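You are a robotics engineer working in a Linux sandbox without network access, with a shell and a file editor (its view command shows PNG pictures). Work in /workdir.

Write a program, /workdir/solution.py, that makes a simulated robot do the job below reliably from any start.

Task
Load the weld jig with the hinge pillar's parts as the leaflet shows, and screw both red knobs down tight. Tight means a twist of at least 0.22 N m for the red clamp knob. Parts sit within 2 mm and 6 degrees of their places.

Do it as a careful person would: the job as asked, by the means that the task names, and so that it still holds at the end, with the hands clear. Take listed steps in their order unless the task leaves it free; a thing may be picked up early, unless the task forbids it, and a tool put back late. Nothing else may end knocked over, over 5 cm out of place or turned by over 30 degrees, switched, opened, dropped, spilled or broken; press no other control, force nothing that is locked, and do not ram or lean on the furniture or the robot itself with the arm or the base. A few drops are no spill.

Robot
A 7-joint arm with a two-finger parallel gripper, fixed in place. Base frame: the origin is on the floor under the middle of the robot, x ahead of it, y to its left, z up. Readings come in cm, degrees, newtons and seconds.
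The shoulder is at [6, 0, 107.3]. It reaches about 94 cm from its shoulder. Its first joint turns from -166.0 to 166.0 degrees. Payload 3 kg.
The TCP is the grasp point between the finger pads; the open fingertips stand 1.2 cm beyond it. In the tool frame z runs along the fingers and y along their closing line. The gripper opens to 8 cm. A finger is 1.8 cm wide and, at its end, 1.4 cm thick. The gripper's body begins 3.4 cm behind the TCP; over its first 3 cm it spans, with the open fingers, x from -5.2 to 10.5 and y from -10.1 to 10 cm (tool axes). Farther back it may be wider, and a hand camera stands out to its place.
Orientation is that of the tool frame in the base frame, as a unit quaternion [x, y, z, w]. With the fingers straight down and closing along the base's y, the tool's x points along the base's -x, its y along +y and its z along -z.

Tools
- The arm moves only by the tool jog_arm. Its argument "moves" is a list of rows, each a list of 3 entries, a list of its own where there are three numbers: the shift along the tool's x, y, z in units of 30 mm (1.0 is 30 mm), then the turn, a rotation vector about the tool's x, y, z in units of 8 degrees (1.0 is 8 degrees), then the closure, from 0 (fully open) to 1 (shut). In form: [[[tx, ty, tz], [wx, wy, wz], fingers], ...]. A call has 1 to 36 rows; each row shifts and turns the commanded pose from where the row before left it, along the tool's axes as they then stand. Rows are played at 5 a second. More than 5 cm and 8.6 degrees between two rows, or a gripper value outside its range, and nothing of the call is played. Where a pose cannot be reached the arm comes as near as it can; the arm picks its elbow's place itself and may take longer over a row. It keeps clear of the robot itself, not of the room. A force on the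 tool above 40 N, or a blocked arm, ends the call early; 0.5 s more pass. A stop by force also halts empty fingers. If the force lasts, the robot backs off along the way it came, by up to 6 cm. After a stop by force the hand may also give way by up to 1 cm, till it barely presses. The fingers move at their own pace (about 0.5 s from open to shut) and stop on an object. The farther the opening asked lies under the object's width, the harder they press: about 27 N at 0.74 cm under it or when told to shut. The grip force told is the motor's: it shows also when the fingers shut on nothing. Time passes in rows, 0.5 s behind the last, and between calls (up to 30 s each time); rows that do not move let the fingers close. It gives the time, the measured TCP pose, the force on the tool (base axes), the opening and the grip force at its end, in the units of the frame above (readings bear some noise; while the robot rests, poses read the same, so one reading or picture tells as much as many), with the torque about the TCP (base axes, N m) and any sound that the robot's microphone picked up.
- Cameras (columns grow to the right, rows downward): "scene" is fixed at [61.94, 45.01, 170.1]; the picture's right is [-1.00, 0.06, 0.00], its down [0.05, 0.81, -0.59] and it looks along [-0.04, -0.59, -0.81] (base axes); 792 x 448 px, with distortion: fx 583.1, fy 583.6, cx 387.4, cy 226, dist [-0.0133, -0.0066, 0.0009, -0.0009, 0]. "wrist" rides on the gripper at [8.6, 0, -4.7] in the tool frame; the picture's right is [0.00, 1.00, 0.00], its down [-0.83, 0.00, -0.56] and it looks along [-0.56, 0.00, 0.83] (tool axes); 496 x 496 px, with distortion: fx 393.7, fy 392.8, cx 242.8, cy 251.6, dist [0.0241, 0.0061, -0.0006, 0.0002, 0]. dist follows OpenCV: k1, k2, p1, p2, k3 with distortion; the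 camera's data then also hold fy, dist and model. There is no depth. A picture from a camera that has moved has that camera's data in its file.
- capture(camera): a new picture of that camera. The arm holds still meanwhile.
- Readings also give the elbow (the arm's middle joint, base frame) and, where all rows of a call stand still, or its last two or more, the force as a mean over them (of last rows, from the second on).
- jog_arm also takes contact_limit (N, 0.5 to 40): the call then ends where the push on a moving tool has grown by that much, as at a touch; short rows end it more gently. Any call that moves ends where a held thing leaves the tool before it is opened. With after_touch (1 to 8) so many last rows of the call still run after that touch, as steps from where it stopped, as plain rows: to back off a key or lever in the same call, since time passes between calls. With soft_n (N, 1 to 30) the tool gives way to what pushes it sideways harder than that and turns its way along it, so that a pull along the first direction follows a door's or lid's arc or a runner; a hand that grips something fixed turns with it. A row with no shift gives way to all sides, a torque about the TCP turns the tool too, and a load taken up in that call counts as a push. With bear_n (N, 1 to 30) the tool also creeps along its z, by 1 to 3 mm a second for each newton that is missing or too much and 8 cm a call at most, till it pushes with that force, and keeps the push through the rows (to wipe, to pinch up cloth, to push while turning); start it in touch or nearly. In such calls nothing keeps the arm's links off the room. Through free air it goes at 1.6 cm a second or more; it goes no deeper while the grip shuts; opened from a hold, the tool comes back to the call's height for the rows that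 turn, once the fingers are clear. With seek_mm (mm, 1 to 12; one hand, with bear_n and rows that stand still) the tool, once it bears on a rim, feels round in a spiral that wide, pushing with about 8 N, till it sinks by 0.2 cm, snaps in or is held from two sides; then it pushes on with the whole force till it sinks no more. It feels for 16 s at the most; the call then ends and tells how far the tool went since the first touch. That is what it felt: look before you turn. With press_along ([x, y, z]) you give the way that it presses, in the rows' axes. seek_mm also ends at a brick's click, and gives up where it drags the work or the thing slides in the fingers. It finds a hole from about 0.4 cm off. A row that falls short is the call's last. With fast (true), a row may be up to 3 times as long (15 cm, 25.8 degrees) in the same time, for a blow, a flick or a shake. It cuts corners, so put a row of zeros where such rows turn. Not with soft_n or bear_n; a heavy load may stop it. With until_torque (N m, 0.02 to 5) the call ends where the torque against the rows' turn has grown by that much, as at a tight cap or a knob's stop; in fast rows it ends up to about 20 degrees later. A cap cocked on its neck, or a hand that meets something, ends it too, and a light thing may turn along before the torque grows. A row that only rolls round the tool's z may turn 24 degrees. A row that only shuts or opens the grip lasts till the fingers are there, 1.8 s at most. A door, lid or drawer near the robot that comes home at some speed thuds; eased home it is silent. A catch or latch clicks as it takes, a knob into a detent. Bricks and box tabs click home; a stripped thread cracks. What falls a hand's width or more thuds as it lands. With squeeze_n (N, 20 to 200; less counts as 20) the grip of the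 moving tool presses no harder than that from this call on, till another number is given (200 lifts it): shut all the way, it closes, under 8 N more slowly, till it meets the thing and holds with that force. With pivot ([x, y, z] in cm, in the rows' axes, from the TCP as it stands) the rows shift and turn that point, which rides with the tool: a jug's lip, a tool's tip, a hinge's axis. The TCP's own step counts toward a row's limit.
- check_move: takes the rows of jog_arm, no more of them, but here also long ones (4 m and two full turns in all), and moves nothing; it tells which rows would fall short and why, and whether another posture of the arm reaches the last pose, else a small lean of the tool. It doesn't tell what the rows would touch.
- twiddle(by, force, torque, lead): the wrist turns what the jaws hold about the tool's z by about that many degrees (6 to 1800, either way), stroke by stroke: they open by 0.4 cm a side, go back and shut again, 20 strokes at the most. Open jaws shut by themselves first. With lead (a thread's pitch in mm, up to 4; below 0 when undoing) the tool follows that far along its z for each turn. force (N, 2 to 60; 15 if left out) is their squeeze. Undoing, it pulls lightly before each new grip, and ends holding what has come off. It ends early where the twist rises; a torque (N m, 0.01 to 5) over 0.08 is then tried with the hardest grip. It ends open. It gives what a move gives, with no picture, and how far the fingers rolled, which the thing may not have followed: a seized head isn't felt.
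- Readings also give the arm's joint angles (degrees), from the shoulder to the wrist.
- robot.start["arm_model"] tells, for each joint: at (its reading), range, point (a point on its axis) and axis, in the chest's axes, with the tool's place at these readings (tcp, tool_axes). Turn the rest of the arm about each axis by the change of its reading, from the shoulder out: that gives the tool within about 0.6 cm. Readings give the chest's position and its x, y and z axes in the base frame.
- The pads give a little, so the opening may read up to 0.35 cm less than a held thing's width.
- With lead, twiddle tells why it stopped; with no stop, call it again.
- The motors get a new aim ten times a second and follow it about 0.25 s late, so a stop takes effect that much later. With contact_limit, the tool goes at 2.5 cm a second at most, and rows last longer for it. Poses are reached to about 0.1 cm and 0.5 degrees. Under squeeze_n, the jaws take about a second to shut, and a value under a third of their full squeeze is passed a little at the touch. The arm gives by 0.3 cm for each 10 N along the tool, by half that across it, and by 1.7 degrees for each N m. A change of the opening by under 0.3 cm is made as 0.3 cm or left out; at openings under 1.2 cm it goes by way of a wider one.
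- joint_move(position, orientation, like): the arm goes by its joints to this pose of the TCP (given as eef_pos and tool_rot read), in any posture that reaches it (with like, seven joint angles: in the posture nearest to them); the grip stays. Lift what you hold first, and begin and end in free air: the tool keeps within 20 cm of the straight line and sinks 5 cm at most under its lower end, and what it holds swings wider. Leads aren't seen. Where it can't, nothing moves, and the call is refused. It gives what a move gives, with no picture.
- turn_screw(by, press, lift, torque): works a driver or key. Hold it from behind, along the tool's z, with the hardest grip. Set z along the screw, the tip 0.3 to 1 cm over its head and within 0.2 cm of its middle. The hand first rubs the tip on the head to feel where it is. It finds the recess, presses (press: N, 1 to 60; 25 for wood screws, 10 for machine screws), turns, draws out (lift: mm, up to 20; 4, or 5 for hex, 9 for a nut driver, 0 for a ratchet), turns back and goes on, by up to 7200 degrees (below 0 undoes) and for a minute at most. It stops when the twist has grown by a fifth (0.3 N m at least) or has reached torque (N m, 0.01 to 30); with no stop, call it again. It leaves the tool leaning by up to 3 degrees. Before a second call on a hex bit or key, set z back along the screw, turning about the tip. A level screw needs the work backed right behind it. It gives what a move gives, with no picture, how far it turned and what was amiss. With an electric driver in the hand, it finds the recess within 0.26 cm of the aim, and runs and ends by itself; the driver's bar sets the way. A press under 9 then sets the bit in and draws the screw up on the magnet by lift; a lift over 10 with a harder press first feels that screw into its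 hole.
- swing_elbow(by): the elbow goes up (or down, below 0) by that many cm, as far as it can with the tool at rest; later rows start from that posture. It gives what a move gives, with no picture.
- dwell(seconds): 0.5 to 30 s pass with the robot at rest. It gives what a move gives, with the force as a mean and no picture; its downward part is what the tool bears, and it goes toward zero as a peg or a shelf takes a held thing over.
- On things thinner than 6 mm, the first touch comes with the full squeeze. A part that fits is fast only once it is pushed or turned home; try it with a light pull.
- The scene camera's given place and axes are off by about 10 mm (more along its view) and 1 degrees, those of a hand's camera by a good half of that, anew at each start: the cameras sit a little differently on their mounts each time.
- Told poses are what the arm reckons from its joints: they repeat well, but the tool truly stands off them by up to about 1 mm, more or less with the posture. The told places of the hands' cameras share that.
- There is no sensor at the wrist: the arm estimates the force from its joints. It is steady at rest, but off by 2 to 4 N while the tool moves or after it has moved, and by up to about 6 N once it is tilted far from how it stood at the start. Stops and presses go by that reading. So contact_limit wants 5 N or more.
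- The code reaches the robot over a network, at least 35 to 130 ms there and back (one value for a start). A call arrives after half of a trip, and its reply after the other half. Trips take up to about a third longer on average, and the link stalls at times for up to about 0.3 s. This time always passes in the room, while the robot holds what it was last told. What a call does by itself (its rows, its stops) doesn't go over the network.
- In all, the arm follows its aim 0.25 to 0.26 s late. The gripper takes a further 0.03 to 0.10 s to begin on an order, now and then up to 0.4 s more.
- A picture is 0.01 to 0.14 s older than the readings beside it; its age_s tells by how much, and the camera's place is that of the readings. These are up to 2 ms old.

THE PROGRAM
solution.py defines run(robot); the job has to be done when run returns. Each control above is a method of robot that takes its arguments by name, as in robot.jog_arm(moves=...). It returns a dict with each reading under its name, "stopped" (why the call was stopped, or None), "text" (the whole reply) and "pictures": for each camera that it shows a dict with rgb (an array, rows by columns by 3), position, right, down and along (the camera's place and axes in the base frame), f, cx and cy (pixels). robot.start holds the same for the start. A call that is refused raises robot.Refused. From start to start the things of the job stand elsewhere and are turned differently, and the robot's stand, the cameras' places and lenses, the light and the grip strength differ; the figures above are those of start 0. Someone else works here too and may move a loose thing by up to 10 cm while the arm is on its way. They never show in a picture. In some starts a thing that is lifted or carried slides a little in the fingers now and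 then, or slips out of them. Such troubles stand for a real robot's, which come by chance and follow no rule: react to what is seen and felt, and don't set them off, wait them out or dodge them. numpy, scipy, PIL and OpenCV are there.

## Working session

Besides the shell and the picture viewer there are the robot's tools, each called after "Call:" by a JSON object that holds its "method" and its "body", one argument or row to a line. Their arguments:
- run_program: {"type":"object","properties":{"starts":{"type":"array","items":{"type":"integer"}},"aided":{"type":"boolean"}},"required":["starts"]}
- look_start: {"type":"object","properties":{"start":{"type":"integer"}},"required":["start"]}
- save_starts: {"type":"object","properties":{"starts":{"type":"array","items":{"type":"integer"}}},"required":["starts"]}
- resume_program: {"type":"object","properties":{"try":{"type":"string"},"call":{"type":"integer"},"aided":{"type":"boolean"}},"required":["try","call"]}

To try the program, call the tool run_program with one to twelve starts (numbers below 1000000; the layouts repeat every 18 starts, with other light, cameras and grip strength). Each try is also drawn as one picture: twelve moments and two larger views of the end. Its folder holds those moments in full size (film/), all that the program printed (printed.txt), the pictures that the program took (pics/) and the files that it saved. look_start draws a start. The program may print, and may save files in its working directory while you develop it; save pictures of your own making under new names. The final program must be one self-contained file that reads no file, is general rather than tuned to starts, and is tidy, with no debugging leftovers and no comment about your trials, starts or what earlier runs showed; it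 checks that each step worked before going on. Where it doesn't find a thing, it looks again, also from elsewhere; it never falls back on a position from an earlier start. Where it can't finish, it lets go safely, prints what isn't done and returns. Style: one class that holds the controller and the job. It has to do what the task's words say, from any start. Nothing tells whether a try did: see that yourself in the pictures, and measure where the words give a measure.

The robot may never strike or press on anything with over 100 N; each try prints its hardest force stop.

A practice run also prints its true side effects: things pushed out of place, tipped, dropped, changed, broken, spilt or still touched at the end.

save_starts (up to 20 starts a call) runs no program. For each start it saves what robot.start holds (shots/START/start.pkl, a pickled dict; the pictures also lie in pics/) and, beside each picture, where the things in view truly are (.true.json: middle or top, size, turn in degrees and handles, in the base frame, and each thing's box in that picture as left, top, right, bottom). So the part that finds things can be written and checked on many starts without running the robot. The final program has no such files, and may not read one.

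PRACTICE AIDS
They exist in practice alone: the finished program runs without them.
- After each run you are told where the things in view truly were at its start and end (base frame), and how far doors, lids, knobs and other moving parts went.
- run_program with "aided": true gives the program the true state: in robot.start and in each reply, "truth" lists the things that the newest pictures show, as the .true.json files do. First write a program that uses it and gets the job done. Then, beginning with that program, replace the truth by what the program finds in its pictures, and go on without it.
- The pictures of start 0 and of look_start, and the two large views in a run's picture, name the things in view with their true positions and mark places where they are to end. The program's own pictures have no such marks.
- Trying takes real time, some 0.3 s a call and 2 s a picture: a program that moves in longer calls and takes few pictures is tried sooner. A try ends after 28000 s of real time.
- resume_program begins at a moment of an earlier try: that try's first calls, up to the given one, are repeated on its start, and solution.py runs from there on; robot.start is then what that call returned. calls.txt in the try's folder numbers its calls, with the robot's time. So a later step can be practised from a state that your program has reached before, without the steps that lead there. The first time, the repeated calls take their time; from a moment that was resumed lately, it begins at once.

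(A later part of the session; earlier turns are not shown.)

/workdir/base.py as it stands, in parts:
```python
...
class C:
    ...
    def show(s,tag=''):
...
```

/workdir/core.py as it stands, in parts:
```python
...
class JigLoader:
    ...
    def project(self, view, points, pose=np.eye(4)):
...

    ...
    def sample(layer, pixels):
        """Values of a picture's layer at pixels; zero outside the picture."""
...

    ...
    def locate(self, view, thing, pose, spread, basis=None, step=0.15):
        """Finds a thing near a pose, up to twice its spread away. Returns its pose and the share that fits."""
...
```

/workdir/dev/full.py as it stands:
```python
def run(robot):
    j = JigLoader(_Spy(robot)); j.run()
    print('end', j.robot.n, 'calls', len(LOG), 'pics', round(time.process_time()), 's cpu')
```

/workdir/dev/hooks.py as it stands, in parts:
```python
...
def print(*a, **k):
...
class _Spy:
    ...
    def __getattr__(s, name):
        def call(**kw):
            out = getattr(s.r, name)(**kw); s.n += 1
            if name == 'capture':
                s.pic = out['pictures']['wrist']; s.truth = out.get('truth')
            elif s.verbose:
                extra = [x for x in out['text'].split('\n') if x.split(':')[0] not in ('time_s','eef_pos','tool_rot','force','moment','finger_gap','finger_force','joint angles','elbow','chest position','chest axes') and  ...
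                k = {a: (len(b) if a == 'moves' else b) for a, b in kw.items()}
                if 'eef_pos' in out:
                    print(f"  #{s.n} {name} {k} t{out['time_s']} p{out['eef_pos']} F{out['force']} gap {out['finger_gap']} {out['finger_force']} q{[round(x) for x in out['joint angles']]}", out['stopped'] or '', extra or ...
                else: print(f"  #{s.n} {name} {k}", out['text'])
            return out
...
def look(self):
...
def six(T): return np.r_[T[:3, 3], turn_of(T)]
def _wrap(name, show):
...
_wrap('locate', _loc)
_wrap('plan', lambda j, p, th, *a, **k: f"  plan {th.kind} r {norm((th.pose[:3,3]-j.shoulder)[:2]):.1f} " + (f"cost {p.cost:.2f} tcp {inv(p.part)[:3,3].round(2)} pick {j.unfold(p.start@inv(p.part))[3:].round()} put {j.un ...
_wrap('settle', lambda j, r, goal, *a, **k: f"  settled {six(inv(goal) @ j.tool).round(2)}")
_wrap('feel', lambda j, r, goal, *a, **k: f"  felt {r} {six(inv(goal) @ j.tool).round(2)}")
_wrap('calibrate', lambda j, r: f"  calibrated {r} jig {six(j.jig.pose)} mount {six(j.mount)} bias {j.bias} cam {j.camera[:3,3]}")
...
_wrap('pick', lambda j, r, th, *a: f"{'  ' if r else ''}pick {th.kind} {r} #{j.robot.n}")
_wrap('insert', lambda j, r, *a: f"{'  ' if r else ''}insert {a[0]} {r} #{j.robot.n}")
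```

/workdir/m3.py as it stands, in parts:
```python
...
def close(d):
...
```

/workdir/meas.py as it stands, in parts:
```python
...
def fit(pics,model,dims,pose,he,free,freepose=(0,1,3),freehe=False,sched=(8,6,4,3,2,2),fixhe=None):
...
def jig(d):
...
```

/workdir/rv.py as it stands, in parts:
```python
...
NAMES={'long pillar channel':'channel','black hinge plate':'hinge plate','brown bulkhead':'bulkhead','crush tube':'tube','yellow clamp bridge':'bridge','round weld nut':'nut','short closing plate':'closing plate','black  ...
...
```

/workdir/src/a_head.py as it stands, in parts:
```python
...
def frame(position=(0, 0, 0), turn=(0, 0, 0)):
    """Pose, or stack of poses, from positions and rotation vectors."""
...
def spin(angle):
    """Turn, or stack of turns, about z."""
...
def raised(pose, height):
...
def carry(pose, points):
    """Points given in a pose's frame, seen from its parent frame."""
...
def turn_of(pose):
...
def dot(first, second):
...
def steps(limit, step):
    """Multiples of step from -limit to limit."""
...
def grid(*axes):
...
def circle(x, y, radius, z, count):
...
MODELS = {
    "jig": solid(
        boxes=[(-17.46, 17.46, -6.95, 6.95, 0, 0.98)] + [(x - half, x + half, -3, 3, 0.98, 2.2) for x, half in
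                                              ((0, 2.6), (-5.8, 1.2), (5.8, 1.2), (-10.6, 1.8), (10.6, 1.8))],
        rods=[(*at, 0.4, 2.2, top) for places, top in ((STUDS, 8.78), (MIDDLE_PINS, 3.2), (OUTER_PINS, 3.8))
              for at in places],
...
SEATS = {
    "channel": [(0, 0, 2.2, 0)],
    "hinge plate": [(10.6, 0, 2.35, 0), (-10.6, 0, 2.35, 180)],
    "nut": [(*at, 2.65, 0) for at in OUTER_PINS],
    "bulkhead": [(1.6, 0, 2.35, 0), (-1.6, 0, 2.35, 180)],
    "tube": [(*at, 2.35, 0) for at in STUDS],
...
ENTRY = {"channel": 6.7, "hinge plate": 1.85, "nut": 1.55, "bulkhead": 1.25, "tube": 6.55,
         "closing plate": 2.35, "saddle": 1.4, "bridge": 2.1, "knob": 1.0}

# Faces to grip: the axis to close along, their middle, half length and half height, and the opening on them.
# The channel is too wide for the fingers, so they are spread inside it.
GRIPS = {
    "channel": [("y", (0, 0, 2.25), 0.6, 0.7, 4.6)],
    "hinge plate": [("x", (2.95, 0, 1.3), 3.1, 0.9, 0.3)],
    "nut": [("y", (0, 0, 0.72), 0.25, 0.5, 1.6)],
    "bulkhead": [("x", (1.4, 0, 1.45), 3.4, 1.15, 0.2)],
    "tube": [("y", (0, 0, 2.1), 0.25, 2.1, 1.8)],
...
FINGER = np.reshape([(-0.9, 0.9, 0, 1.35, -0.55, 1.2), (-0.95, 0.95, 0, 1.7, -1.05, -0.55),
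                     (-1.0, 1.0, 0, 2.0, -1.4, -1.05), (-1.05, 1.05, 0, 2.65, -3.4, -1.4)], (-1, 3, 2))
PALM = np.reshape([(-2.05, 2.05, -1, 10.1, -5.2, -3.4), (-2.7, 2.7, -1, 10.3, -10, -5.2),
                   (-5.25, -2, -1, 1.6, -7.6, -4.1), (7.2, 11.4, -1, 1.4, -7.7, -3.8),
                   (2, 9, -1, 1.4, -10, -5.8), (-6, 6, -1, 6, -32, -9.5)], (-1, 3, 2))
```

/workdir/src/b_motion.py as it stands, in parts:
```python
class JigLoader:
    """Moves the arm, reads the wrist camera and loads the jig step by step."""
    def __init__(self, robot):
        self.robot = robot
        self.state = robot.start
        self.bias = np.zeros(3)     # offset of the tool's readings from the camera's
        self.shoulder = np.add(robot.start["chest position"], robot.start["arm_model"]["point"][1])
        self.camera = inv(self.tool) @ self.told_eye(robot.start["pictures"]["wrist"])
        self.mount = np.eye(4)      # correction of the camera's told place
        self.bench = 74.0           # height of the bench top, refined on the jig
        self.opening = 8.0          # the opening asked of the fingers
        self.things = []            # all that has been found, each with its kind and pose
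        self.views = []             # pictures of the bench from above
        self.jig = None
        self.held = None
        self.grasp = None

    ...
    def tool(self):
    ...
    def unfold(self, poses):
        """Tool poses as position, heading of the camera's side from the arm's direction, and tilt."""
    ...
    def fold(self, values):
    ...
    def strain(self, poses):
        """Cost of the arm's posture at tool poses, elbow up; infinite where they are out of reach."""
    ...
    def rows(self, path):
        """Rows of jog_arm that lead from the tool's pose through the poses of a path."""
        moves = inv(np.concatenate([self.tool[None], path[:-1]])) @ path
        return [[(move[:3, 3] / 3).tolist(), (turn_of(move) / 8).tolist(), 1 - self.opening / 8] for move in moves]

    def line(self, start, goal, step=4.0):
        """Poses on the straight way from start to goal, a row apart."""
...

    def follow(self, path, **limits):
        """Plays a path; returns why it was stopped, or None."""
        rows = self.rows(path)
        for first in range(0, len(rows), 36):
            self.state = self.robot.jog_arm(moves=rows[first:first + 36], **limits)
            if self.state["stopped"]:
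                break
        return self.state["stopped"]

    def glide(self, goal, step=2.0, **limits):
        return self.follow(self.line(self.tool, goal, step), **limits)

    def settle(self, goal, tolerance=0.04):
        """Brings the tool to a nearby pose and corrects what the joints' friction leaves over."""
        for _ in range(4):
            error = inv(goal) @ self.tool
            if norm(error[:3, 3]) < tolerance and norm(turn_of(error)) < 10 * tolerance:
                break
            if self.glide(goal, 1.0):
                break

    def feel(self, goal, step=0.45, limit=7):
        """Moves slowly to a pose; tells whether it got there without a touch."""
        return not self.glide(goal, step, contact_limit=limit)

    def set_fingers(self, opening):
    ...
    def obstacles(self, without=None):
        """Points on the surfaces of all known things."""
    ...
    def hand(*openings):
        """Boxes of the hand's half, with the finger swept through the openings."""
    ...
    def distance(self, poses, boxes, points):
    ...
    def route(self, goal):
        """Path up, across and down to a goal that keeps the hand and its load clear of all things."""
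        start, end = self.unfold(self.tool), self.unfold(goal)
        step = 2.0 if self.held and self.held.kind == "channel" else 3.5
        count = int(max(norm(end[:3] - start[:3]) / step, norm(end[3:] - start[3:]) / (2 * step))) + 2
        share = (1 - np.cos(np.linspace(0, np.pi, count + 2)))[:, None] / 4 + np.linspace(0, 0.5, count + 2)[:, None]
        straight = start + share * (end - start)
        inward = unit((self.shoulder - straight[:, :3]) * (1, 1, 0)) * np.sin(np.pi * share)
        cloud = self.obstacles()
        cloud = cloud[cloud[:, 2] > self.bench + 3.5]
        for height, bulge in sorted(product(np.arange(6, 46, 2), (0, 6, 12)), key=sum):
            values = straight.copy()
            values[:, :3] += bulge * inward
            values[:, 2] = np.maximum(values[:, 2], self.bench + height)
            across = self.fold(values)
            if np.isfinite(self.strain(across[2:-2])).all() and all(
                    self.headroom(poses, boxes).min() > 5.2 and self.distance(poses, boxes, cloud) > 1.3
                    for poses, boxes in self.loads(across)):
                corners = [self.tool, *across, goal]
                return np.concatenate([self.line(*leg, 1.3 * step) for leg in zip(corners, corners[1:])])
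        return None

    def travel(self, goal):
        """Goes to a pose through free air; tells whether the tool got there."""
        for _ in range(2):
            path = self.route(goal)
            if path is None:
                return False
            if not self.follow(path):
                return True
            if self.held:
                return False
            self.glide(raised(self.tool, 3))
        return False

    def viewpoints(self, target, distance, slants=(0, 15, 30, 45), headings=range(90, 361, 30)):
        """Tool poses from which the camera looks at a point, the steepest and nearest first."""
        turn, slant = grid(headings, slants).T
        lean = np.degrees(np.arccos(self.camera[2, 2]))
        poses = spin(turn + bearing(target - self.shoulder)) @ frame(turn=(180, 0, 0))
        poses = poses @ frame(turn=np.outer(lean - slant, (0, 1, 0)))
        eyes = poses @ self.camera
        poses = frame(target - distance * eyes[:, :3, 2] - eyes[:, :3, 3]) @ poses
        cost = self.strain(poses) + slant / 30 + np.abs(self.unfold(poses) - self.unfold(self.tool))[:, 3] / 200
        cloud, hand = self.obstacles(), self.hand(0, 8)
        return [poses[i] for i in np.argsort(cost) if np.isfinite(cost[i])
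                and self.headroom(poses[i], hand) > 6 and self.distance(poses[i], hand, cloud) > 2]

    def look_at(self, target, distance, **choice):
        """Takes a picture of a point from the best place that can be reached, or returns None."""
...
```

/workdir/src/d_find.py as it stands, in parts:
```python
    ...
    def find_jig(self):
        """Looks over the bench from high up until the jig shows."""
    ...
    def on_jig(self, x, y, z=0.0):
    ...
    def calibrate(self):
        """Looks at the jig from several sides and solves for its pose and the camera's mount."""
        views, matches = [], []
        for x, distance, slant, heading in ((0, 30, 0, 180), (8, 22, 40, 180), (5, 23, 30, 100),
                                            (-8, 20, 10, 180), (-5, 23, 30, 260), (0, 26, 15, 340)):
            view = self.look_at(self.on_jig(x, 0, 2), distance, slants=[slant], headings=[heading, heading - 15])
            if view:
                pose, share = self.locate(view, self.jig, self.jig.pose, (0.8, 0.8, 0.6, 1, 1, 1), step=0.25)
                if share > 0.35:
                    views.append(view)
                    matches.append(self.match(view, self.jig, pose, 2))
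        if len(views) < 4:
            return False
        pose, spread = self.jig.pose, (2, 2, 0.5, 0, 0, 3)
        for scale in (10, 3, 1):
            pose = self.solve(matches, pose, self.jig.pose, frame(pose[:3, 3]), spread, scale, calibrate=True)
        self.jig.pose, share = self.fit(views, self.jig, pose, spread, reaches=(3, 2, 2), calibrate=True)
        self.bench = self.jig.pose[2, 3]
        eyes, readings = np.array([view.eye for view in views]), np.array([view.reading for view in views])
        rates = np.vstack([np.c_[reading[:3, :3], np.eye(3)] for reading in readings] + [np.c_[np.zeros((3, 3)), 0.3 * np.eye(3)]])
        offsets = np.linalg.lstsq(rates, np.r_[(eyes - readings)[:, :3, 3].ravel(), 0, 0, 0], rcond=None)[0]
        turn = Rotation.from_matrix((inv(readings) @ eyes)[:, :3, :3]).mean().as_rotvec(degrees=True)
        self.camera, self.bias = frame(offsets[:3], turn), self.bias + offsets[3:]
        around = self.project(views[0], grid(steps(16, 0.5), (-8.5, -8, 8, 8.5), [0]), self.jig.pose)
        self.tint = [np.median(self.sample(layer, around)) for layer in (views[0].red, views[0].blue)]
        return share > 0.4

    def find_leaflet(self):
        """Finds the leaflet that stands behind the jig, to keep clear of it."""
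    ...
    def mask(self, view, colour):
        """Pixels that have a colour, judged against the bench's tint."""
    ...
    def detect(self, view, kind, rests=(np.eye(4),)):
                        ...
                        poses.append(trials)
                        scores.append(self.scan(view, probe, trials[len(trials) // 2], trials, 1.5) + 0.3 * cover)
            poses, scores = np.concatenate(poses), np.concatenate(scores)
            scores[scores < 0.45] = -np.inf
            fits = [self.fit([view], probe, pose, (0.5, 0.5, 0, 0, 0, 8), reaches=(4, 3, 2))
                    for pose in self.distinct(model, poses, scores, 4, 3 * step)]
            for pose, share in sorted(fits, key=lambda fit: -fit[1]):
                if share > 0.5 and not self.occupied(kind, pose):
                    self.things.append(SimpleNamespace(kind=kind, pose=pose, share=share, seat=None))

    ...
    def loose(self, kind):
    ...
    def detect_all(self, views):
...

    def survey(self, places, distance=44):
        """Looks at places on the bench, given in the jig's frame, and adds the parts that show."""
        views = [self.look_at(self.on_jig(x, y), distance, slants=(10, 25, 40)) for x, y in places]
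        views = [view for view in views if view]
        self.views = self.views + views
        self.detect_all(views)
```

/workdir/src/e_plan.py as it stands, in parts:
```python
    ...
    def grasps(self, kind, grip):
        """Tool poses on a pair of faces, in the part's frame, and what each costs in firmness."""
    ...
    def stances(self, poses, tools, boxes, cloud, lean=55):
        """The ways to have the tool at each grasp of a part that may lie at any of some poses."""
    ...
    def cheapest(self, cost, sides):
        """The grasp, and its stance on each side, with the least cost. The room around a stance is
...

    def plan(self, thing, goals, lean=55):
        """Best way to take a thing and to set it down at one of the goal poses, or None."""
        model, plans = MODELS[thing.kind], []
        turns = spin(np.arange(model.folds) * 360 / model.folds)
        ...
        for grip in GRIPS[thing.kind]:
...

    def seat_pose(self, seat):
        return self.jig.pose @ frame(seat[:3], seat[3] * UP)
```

```bash
cd /workdir; python3 - <<'EOF'
import re
def sub(f, a, b, n=1):
    s = open(f).read(); assert s.count(a) >= 1, (f, a); open(f, 'w').write(s.replace(a, b, n))
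B = 'src/b_motion.py'
sub(B, """        self.views = []             # pictures of the bench from above
""", """        self.aim = self.tool        # the pose asked of the tool
        self.lost = None            # where a part was last known before it went missing
        self.dice = np.random.default_rng(0)
""")
sub(B, '''        """Rows of jog_arm that lead from the tool's pose through the poses of a path."""
        moves = inv(np.concatenate([self.tool[None], path[:-1]])) @ path''',
'''        """Rows of jog_arm that lead on through the poses of a path."""
        moves = inv(np.concatenate([self.aim[None], path[:-1]])) @ path''')
s = open(B).read()
a, b = s.index('    def follow(self'), s.index('    def feel(self')
s = s[:a] + '''    def follow(self, path, **limits):
        """Plays a path; returns why it was stopped, or None. Of the tool's miss at the end, only
        what goes beyond the joints' friction is taken as an error of the pose asked."""
        rows = self.rows(path)
        for first in range(0, len(rows), 36):
            self.state = self.robot.jog_arm(moves=rows[first:first + 36], **limits)
            if self.state["stopped"]:
                self.aim = self.tool
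                return self.state["stopped"]
        miss = inv(path[-1]) @ self.tool
        shift, turn = miss[:3, 3], turn_of(miss)
        self.aim = path[-1] @ frame(shift - 0.6 * np.clip(shift, -0.06, 0.06), turn - 0.6 * np.clip(turn, -0.35, 0.35))
        return None

    def glide(self, goal, step=2.0, **limits):
        return self.follow(self.line(self.aim, goal, step), **limits)

    def rise(self, height, step=0.8):
        self.glide(raised(self.aim, height), step)

''' + s[b:]
s = s.replace("start, end = self.unfold(self.tool), self.unfold(goal)", "start, end = self.unfold(self.aim), self.unfold(goal)")
s = s.replace("corners = [self.tool, *across, goal]", "corners = [self.aim, *across, goal]")
s = s.replace('''            if np.isfinite(self.strain(across[2:-2])).all() and all(''', '''            if np.isfinite(self.strain(across[3:-2])).all() and all(''')
a, b = s.index('    def travel(self'), s.index('    def viewpoints(self')
s = s[:a] + '''    def travel(self, goal):
        """Goes to a pose through free air; tells whether the tool got there."""
        for _ in range(3):
            path = self.route(goal)
            if path is None:
                return False
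            if self.follow(path):
                if self.held and not self.check_hold():
                    return False
                self.rise(3)
            elif self.near(self.tool, goal, 1.2, 3):
                return True
        return False

    @staticmethod
    def near(pose, other, distance, angle):
        offset = inv(other) @ pose
        return norm(offset[:3, 3]) < distance and norm(turn_of(offset)) < angle

''' + s[b:]
open(B, 'w').write(s)

D = 'src/d_find.py'
sub(D, """        self.camera, self.bias = frame(offsets[:3], turn), self.bias + offsets[3:]
""", """        self.camera, self.bias = frame(offsets[:3], turn), self.bias + offsets[3:]
        self.aim = self.tool
""")
sub(D, "self.things.append(SimpleNamespace(kind=kind, pose=pose, share=share, seat=None))", "self.things.append(SimpleNamespace(kind=kind, pose=pose, share=share, seat=None, failures=0))")
s = open(D).read()
a = s.index('    def survey(self')
s = s[:a] + '''    def survey(self, places, distance=44):
        """Looks at places on the bench and adds the parts that show."""
        views = [self.look_at(place, distance, slants=(10, 25, 40)) for place in places]
        self.detect_all([view for view in views if view])

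    def missing(self, kind):
        return sum(thing.kind == kind for thing in self.things) < len(SEATS[kind])

    def forget(self, thing):
        self.things = [other for other in self.things if other is not thing]
        self.lost = np.array([*thing.pose[:2, 3], self.bench])

    def search(self, kind):
        """Looks for a missing part: where it went missing, round about there, then all over the bench."""
        places = [self.on_jig(x, y) for x, y in product((-12, 12, -35, 35, -56, 56), (-10, 14))]
        if self.lost is not None:
            places.sort(key=lambda place: norm(place - self.lost))
            places = [self.lost, *(self.lost + circle(0, 0, 12, 0, 4)), *places]
        self.lost = None
        for place in places:
            if self.missing(kind):
                self.survey([place], 38)

    def free_spot(self, radius):
        """A place well within reach where a picture shows bare bench, or None."""
        spots = carry(self.jig.pose, grid(steps(44, 2), steps(14, 2), [0]))
        spots = spots[np.abs(norm((spots - self.shoulder)[:, :2], axis=1) - 56) < 14]
        room = norm(spots[:, None, :2] - self.obstacles()[::5, :2], axis=2).min(1) - radius
        merit = np.minimum(room, 9) - 0.1 * norm(spots - self.jig.pose[:3, 3], axis=1)
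        disc = np.vstack([circle(0, 0, ring, 0, 40) for ring in np.arange(0.5, radius + 3, 0.5)])
        for _ in range(4):
            looked_at = spots[merit.argmax()]
            view = self.look_at(looked_at, 38, slants=(10, 25, 40))
            if view:
                bare = self.sample(self.mask(view, "bench"), self.project(view, spots[:, None] + disc)).mean(1) > 0.99
                if (bare & (room > 2)).any():
                    return spots[np.where(bare & (room > 2), merit, -np.inf).argmax()]
            merit[norm(spots - looked_at, axis=1) < 12] -= 100
        return None
'''
open(D, 'w').write(s)

E = 'src/e_plan.py'
s = open(E).read()
a, b = s.index('    def plan(self'), s.index('    def seat_pose')
s = s[:a] + '''    def plan(self, thing, goals, lean=55, skew=0):
        """Best way to take a thing and to set it down at one of the goal poses, or None. With a skew the
        open fingers come down at that angle to the faces and turn the thing as they close."""
        model, plans = MODELS[thing.kind], []
        turns = spin(np.arange(model.folds) * 360 / model.folds)
        starts, ends = thing.pose @ turns, (goals[:, None] @ turns).reshape(-1, 4, 4)
        cloud = self.obstacles(without=thing)
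        for grip in GRIPS[thing.kind]:
            tools, cost = self.grasps(thing.kind, grip)
            askew = tools.copy()
            askew[:, :3, :3] = (spin(skew) @ tools)[:, :3, :3]
            width, spread = grip[4], thing.kind == "channel"
            take, release = (2.6, 3.4) if spread else (max(width + 1.2, 1.5), max(width + 0.7, 1.3))
            take = min(8, take + abs(skew) / 15)
            sides = [self.stances(starts, askew, self.hand(width, take), cloud),
                     self.stances(raised(ends, 0.1), tools, self.hand(width, release), cloud, lean)]
            across = np.abs(dot(model.surface - grip[1], tools[0, :3, 1]))
            beside = across < width / 2 + 1.2 if spread else across > width / 2 + 0.05
            checks = [(tools, self.hand(take, take if spread else width)[:len(FINGER)], model.surface[beside]),
                      (tools, PALM, model.surface)] + [(askew, self.hand(take), model.surface)] * (skew != 0)
            sides += [SimpleNamespace(poses=poses[None], cost=np.zeros((1, len(tools))), boxes=boxes, cloud=points,
                                      room=np.full((1, len(tools)), 0.6)) for poses, boxes, points in checks]
            found = self.cheapest(cost + 0.7 * thing.failures * self.dice.random(len(cost)), sides)
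            if found:
                total, best, choice = found
                plans.append(SimpleNamespace(cost=total + abs(skew) / 15, start=starts[choice[0]], end=ends[choice[1]],
                                             goal=choice[1] // model.folds, tool=askew[best], part=inv(tools[best]),
                                             width=width, take=take, release=release,
                                             rooms=[side.room[stance, best] for side, stance in zip(sides, choice)]))
        return min(plans, key=lambda plan: plan.cost, default=None)

    def plan_staging(self, thing, spot):
        """Best way to move a thing to a spot on the bench, or None."""
        goals = frame(spot) @ spin(np.arange(0, 360 / MODELS[thing.kind].folds, 30))
        plans = [self.plan(thing, goals)]
        if thing.kind != "channel" and (not plans[0] or plans[0].cost > 3):
            plans += [self.plan(thing, goals, skew=skew) for skew in (-30, -15, 15, 30)]
        return min(filter(None, plans), key=lambda plan: plan.cost, default=None)

''' + s[b:]
open(E, 'w').write(s)
EOF
cat > src/f_job.py <<'EOF'

    # ---------------------------------------------------------------- handling a part

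    def check_hold(self):
        """Measures how the held part lies in the fingers; tells whether it is still there."""
        if abs(self.state["finger_gap"] - self.grasp.width) > 0.5:
            return False
        view, thing = self.look(), self.held
        steady = self.fit([view], thing, thing.pose, [0.03] * 3 + [0.5] * 3, view.tool, reaches=(3, 2))[1]
        pose, share = self.locate(view, thing, thing.pose, (0.3, 0.1, 0.3, 2, 4, 2), view.tool)
        if share < 0.55:
            wider = self.locate(view, thing, thing.pose, (0.8, 0.1, 0.8, 2, 10, 2), view.tool, step=0.22)
            pose, share = wider if wider[1] > share + 0.1 else (pose, share)
        if share > max(steady + 0.1, 0.4):
            thing.pose, self.grasp.part = pose, inv(view.tool) @ pose
        return max(share, steady) > 0.4

    def holding_at(self, pose):
        """The tool's pose that puts the held part at a pose."""
        return pose @ inv(self.grasp.part)

    def let_go(self):
        """Frees the held part and draws the hand back from it."""
        self.set_fingers(self.grasp.release)
        self.held.pose, self.held = self.tool @ self.grasp.part, None
        self.rise(3, 0.6)
        self.glide(raised(self.aim @ frame((0, 0, -2)), 2))

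    def set_down(self, pose):
        """Stands the held part on the bench. If it has left the fingers, it counts as missing."""
        thing = self.held
        if self.check_hold() and self.travel(self.holding_at(raised(pose, 6))) and self.check_hold():
            self.feel(self.holding_at(raised(pose, 0.8)))
            self.feel(self.holding_at(raised(pose, 0.05)), 0.25)
            self.let_go()
            thing.pose, share = self.locate(self.look(), thing, pose, (0.5, 0.5, 0, 0, 0, 8))
            if share > 0.45:
                return
        else:
            self.give_up_hold()
        self.forget(thing)

    def give_up_hold(self):
        """Opens the fingers on a part that is not seen in them; what they may still hold is lowered first."""
        if self.state["finger_gap"] > 0.08 and abs(self.state["finger_gap"] - self.opening) > 0.08:
            self.feel(raised(self.aim, self.bench + 1.6 - self.aim[2, 3]))
        self.let_go()

    def pick(self, thing, plan):
        """Looks at a part from close by, grips it as planned and lifts it."""
        self.set_fingers(plan.take)
        if not self.travel(raised(plan.start @ plan.tool @ frame((0, 0, -4)), 4)):
            return False
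        pose, share = self.locate(self.look(), thing, plan.start, (0.5, 0.5, 0, 0, 0, 4))
        if share < 0.45:
            self.forget(thing)
            return False
        thing.pose = plan.start = pose
        grip = pose @ plan.tool
        self.glide(raised(grip, 4))
        if self.feel(raised(grip, 0.8)):
            self.feel(grip, 0.25)
        if not self.near(self.tool, grip, 0.35, 3):
            self.rise(5)
            return False
        self.set_fingers(5.6 if thing.kind == "channel" else 0)
        self.held, self.grasp = thing, plan
        miss = (inv(self.tool) @ grip)[:3, 3]
        plan.part = frame(miss * (1, 0, 1)) @ plan.part
        self.rise(3, 0.6)
        if self.check_hold():
            return True
        self.give_up_hold()
        self.forget(thing)
        return False

    def stage(self, thing):
        """Moves a part that can't go straight to its seat to a spot where it is easier to take."""
        spot = self.free_spot(MODELS[thing.kind].radius)
        plan = self.plan_staging(thing, spot) if spot is not None else None
        if plan and self.pick(thing, plan):
            self.set_down(plan.end)

    def is_seated(self, kind, pose, seat, slack=1.0):
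        offset = inv(seat) @ pose
        turn = turn_of(offset) * (1, 1, MODELS[kind].folds <= 2)
        return norm(offset[:2, 3]) < 0.25 * slack and abs(offset[2, 3]) < 0.28 * slack and norm(turn) < 4 * slack

    def has_room(self, tool):
        """Whether the hand can stand at a pose and open there."""
        boxes = self.hand(self.grasp.width, self.grasp.release)
        return np.isfinite(self.strain(tool)) and self.distance(tool, boxes, self.obstacles()) > -0.05

    def lower(self, pose):
        """Lowers the held part from the tips of its pins to a pose; tells whether it went down."""
        kind = self.held.kind
        if self.feel(self.holding_at(raised(pose, ENTRY[kind] - 0.9)), 0.2):
            self.feel(self.holding_at(raised(pose, 0.1)), 0.35)
        return self.check_hold() and self.is_seated(kind, self.held.pose, raised(self.grasp.end, 0.1), 1.4)

    def start_thread(self, pose):
        """Sets the held knob on its stud and turns it a little; a light pull tells whether it took."""
        self.feel(self.holding_at(raised(pose, 0.2)), 0.15)
        height = (self.tool @ self.grasp.part)[2, 3] - pose[2, 3] - 0.08
        turned = self.holding_at(raised(pose, height) @ spin(np.arange(0, -61, -6)))
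        return not self.follow(turned) and not self.feel(raised(self.aim, 0.8), 0.1)

    def insert(self):
        """Carries the held part over its seat and brings it onto the pins, trying again if it catches."""
        kind, end = self.held.kind, self.grasp.end
        hover = raised(end, max(ENTRY[kind] + 1, self.bench + 6.2 - end[2, 3]))
        if not self.travel(self.holding_at(hover)):
            return False
        for shift in [(0, 0, 0), (0, 0, 0), *circle(0, 0, 0.17, 0, 4)]:
            if not self.check_hold() or not self.has_room(self.holding_at(raised(end, 0.1))):
                return False
            pose = frame(shift) @ end
            self.glide(self.holding_at(frame(shift) @ hover), 1.0)
            if self.feel(self.holding_at(raised(pose, ENTRY[kind] + 0.35))):
                if self.start_thread(pose) if kind == "knob" else self.lower(pose):
                    return True
            self.rise(self.holding_at(hover)[2, 3] - self.aim[2, 3], 0.5)
        return False

    def tighten(self, seat):
        """Screws down the knob that has taken on its stud; tells whether the twist rose as asked."""
        self.set_fingers(5.2)
        self.held = None
        centred = self.fold(np.array([*raised(seat, 2.7)[:3, 3], 180, 0, 0]))
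        self.glide(centred, 1.5)
        roll = self.state["joint angles"][6]
        for torque in KNOB_TORQUES:
            self.state = self.robot.twiddle(by=1800, lead=1.25, torque=torque)
            if self.state["stopped"]:
                break
        tight = "twist" in (self.state["stopped"] or "")
        self.aim = self.tool
        rolled = self.state["joint angles"][6] - roll
        rolled += (turn_of(inv(centred) @ self.aim)[2] - rolled + 180) % 360 - 180
        self.follow(self.aim @ spin(np.linspace(0, -rolled, int(abs(rolled) / 7) + 2)))
        self.rise(5)
        return tight

    def inspect(self, thing, seat):
        """Looks whether a part sits on its seat, from elsewhere too if need be, and notes where it is."""
        found = []
        for headings in (None, (120, 150), (210, 240)):
            view = self.look_at(seat[:3, 3], 18, slants=(15, 30), headings=headings) if headings else self.look()
            if view:
                pose, share = self.locate(view, thing, seat, (0.2, 0.2, 0.2, 2, 2, 3))
                if share > 0.45 and self.is_seated(thing.kind, pose, seat):
                    thing.pose = seat
                    return True
                found.append(self.locate(view, thing, seat, (0.3, 0.3, 0.6, 5, 5, 5)))
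        thing.pose, share = max(found, key=lambda fit: fit[1])
        if share < 0.5:
            self.forget(thing)
        return False

    # ---------------------------------------------------------------- the job

    def open_seats(self, kind):
        return [seat for seat in SEATS[kind] if not any(thing.kind == kind and thing.seat == seat for thing in self.things)]

    def fit_part(self, thing, seats):
        """One attempt to bring a part to one of the open seats, or at least nearer to that."""
        plan = self.plan(thing, np.array([self.seat_pose(seat) for seat in seats]), 10 if thing.kind == "knob" else 55)
        if not plan or plan.cost > 7 + 2 * thing.failures:
            self.stage(thing)
        elif self.pick(thing, plan):
            if not self.insert():
                self.set_down(plan.start)
                return
            if thing.kind == "knob":
                thing.pose = plan.end
                done = self.tighten(plan.end)
            else:
                self.let_go()
                done = True
            if self.inspect(thing, plan.end) and done:
                thing.seat = seats[plan.goal]

    def load(self, kind):
        """Fills all seats of a kind; tells whether that worked."""
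        for _ in range(2 * len(SEATS[kind]) + 7):
            if not self.open_seats(kind):
                break
            if self.lost is not None or not self.loose(kind):
                self.search(kind)
            if not self.loose(kind):
                break
            thing = max(self.loose(kind), key=lambda thing: thing.share - 0.1 * thing.failures)
            self.fit_part(thing, self.open_seats(kind))
            thing.failures += 1
        return not self.open_seats(kind)

    def work(self):
        """Does the job; returns what could not be done, or None."""
        if not self.find_jig():
            return "the jig was not found"
        self.find_leaflet()
        if not self.calibrate():
            return "the jig could not be measured"
        self.survey([self.on_jig(x, 2) for x in (-46, -23, 0, 23, 46)])
        for kind in SEATS:
            self.search(kind)
        for step, kind in enumerate(SEATS):
            if not self.load(kind):
                return "not fitted: " + ", ".join(list(SEATS)[step:])
        return None

    def run(self):
        try:
            undone = self.work()
        except self.robot.Refused as refusal:
            undone = f"the robot refused a move ({refusal})"
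        self.aim = self.tool
        if self.held:
            self.give_up_hold()
        self.rise(max(0, self.bench + 22 - self.aim[2, 3]), 2)
        print(f"Not done: {undone}." if undone else "The jig is loaded and both knobs are tight.")


def run(robot):
    JigLoader(robot).run()
EOF
python3 - <<'EOF'
s=open('/workdir/src/a_head.py').read()
s=s.replace('''# Faces to grip:''','''# Twists in N m to ask of a knob, call by call; the lower ones serve a grip that slips at the higher.
KNOB_TORQUES = [0.32] * 4 + [0.28, 0.25]

# Faces to grip:''')
open('/workdir/src/a_head.py','w').write(s)
s=open('/workdir/dev/hooks.py').read()
s=s.replace('''_wrap('settle', lambda j, r, goal, *a, **k: f"  settled {six(inv(goal) @ j.tool).round(2)}")\n''','')
s=s.replace('''_wrap('insert', lambda j, r, *a: f"{'  ' if r else ''}insert {a[0]} {r} #{j.robot.n}")''','''_wrap('insert', lambda j, r, *a: f"{'  ' if r else ''}insert {r} #{j.robot.n}")
for _n in ('lower', 'start_thread', 'check_hold', 'has_room', 'tighten', 'travel'):
    _wrap(_n, lambda j, r, *a, _n=_n: f"{'  ' if r else ''}{_n} {r} #{j.robot.n} {j.held.kind if j.held else ''}")
_wrap('inspect', lambda j, r, th, *a: f"{'  ' if r else ''}inspect {th.kind} {r} #{j.robot.n}")
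_wrap('stage', lambda j, r, th: f"stage {th.kind} #{j.robot.n}")
_wrap('forget', lambda j, r, th: f"forget {th.kind} #{j.robot.n} at {th.pose[:3,3].round(1)}")''')
s=s.replace('''print(f"  #{s.n} {name} {k} t{out''','''if out['stopped'] and not any(w in out['stopped'] for w in ('changed by as much', 'twist at the wrist')): print(f"STOP #{s.n}", out['stopped'][:150])
                    print(f"  #{s.n} {name} {k} t{out''')
s=s.replace("and not x.startswith('joints allow')]","and not x.startswith(('joints allow', 'mean force', 'stopped'))]").replace("out['stopped'] or '', extra","(out['stopped'] or '')[:70], extra")
s=s.replace("p.start@inv(p.part)","p.start@p.tool")
open('/workdir/dev/hooks.py','w').write(s)
EOF
./build.sh dev/full.py
cat > t_all.py <<'EOF'
from rv import *
import time
L=load('010');l=L[20]
for s in map(int,sys.argv[1:]):
    seen={}
    for f in sum([glob.glob(f'shots/{k}/pics/*.true.json')+glob.glob(f'shots/{k}/*.true.json') for k in (s,18,28,36,46,1000,5003) if k%18==s],[]):
        t=json.load(open(f)); t=t if isinstance(t,list) else t.get('things')
        for x in t: seen[(x['name'],tuple(np.round(x['centre'][:2])))]=x
    print(s,{k[0] for k in seen}-set(NAMES))
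EOF
python3 t_all.py 0 3 5; grep -rn "JIG\|jigs" geo.py meas.py 2>/dev/null | head
```

```text
0 set()
3 set()
5 set()
```

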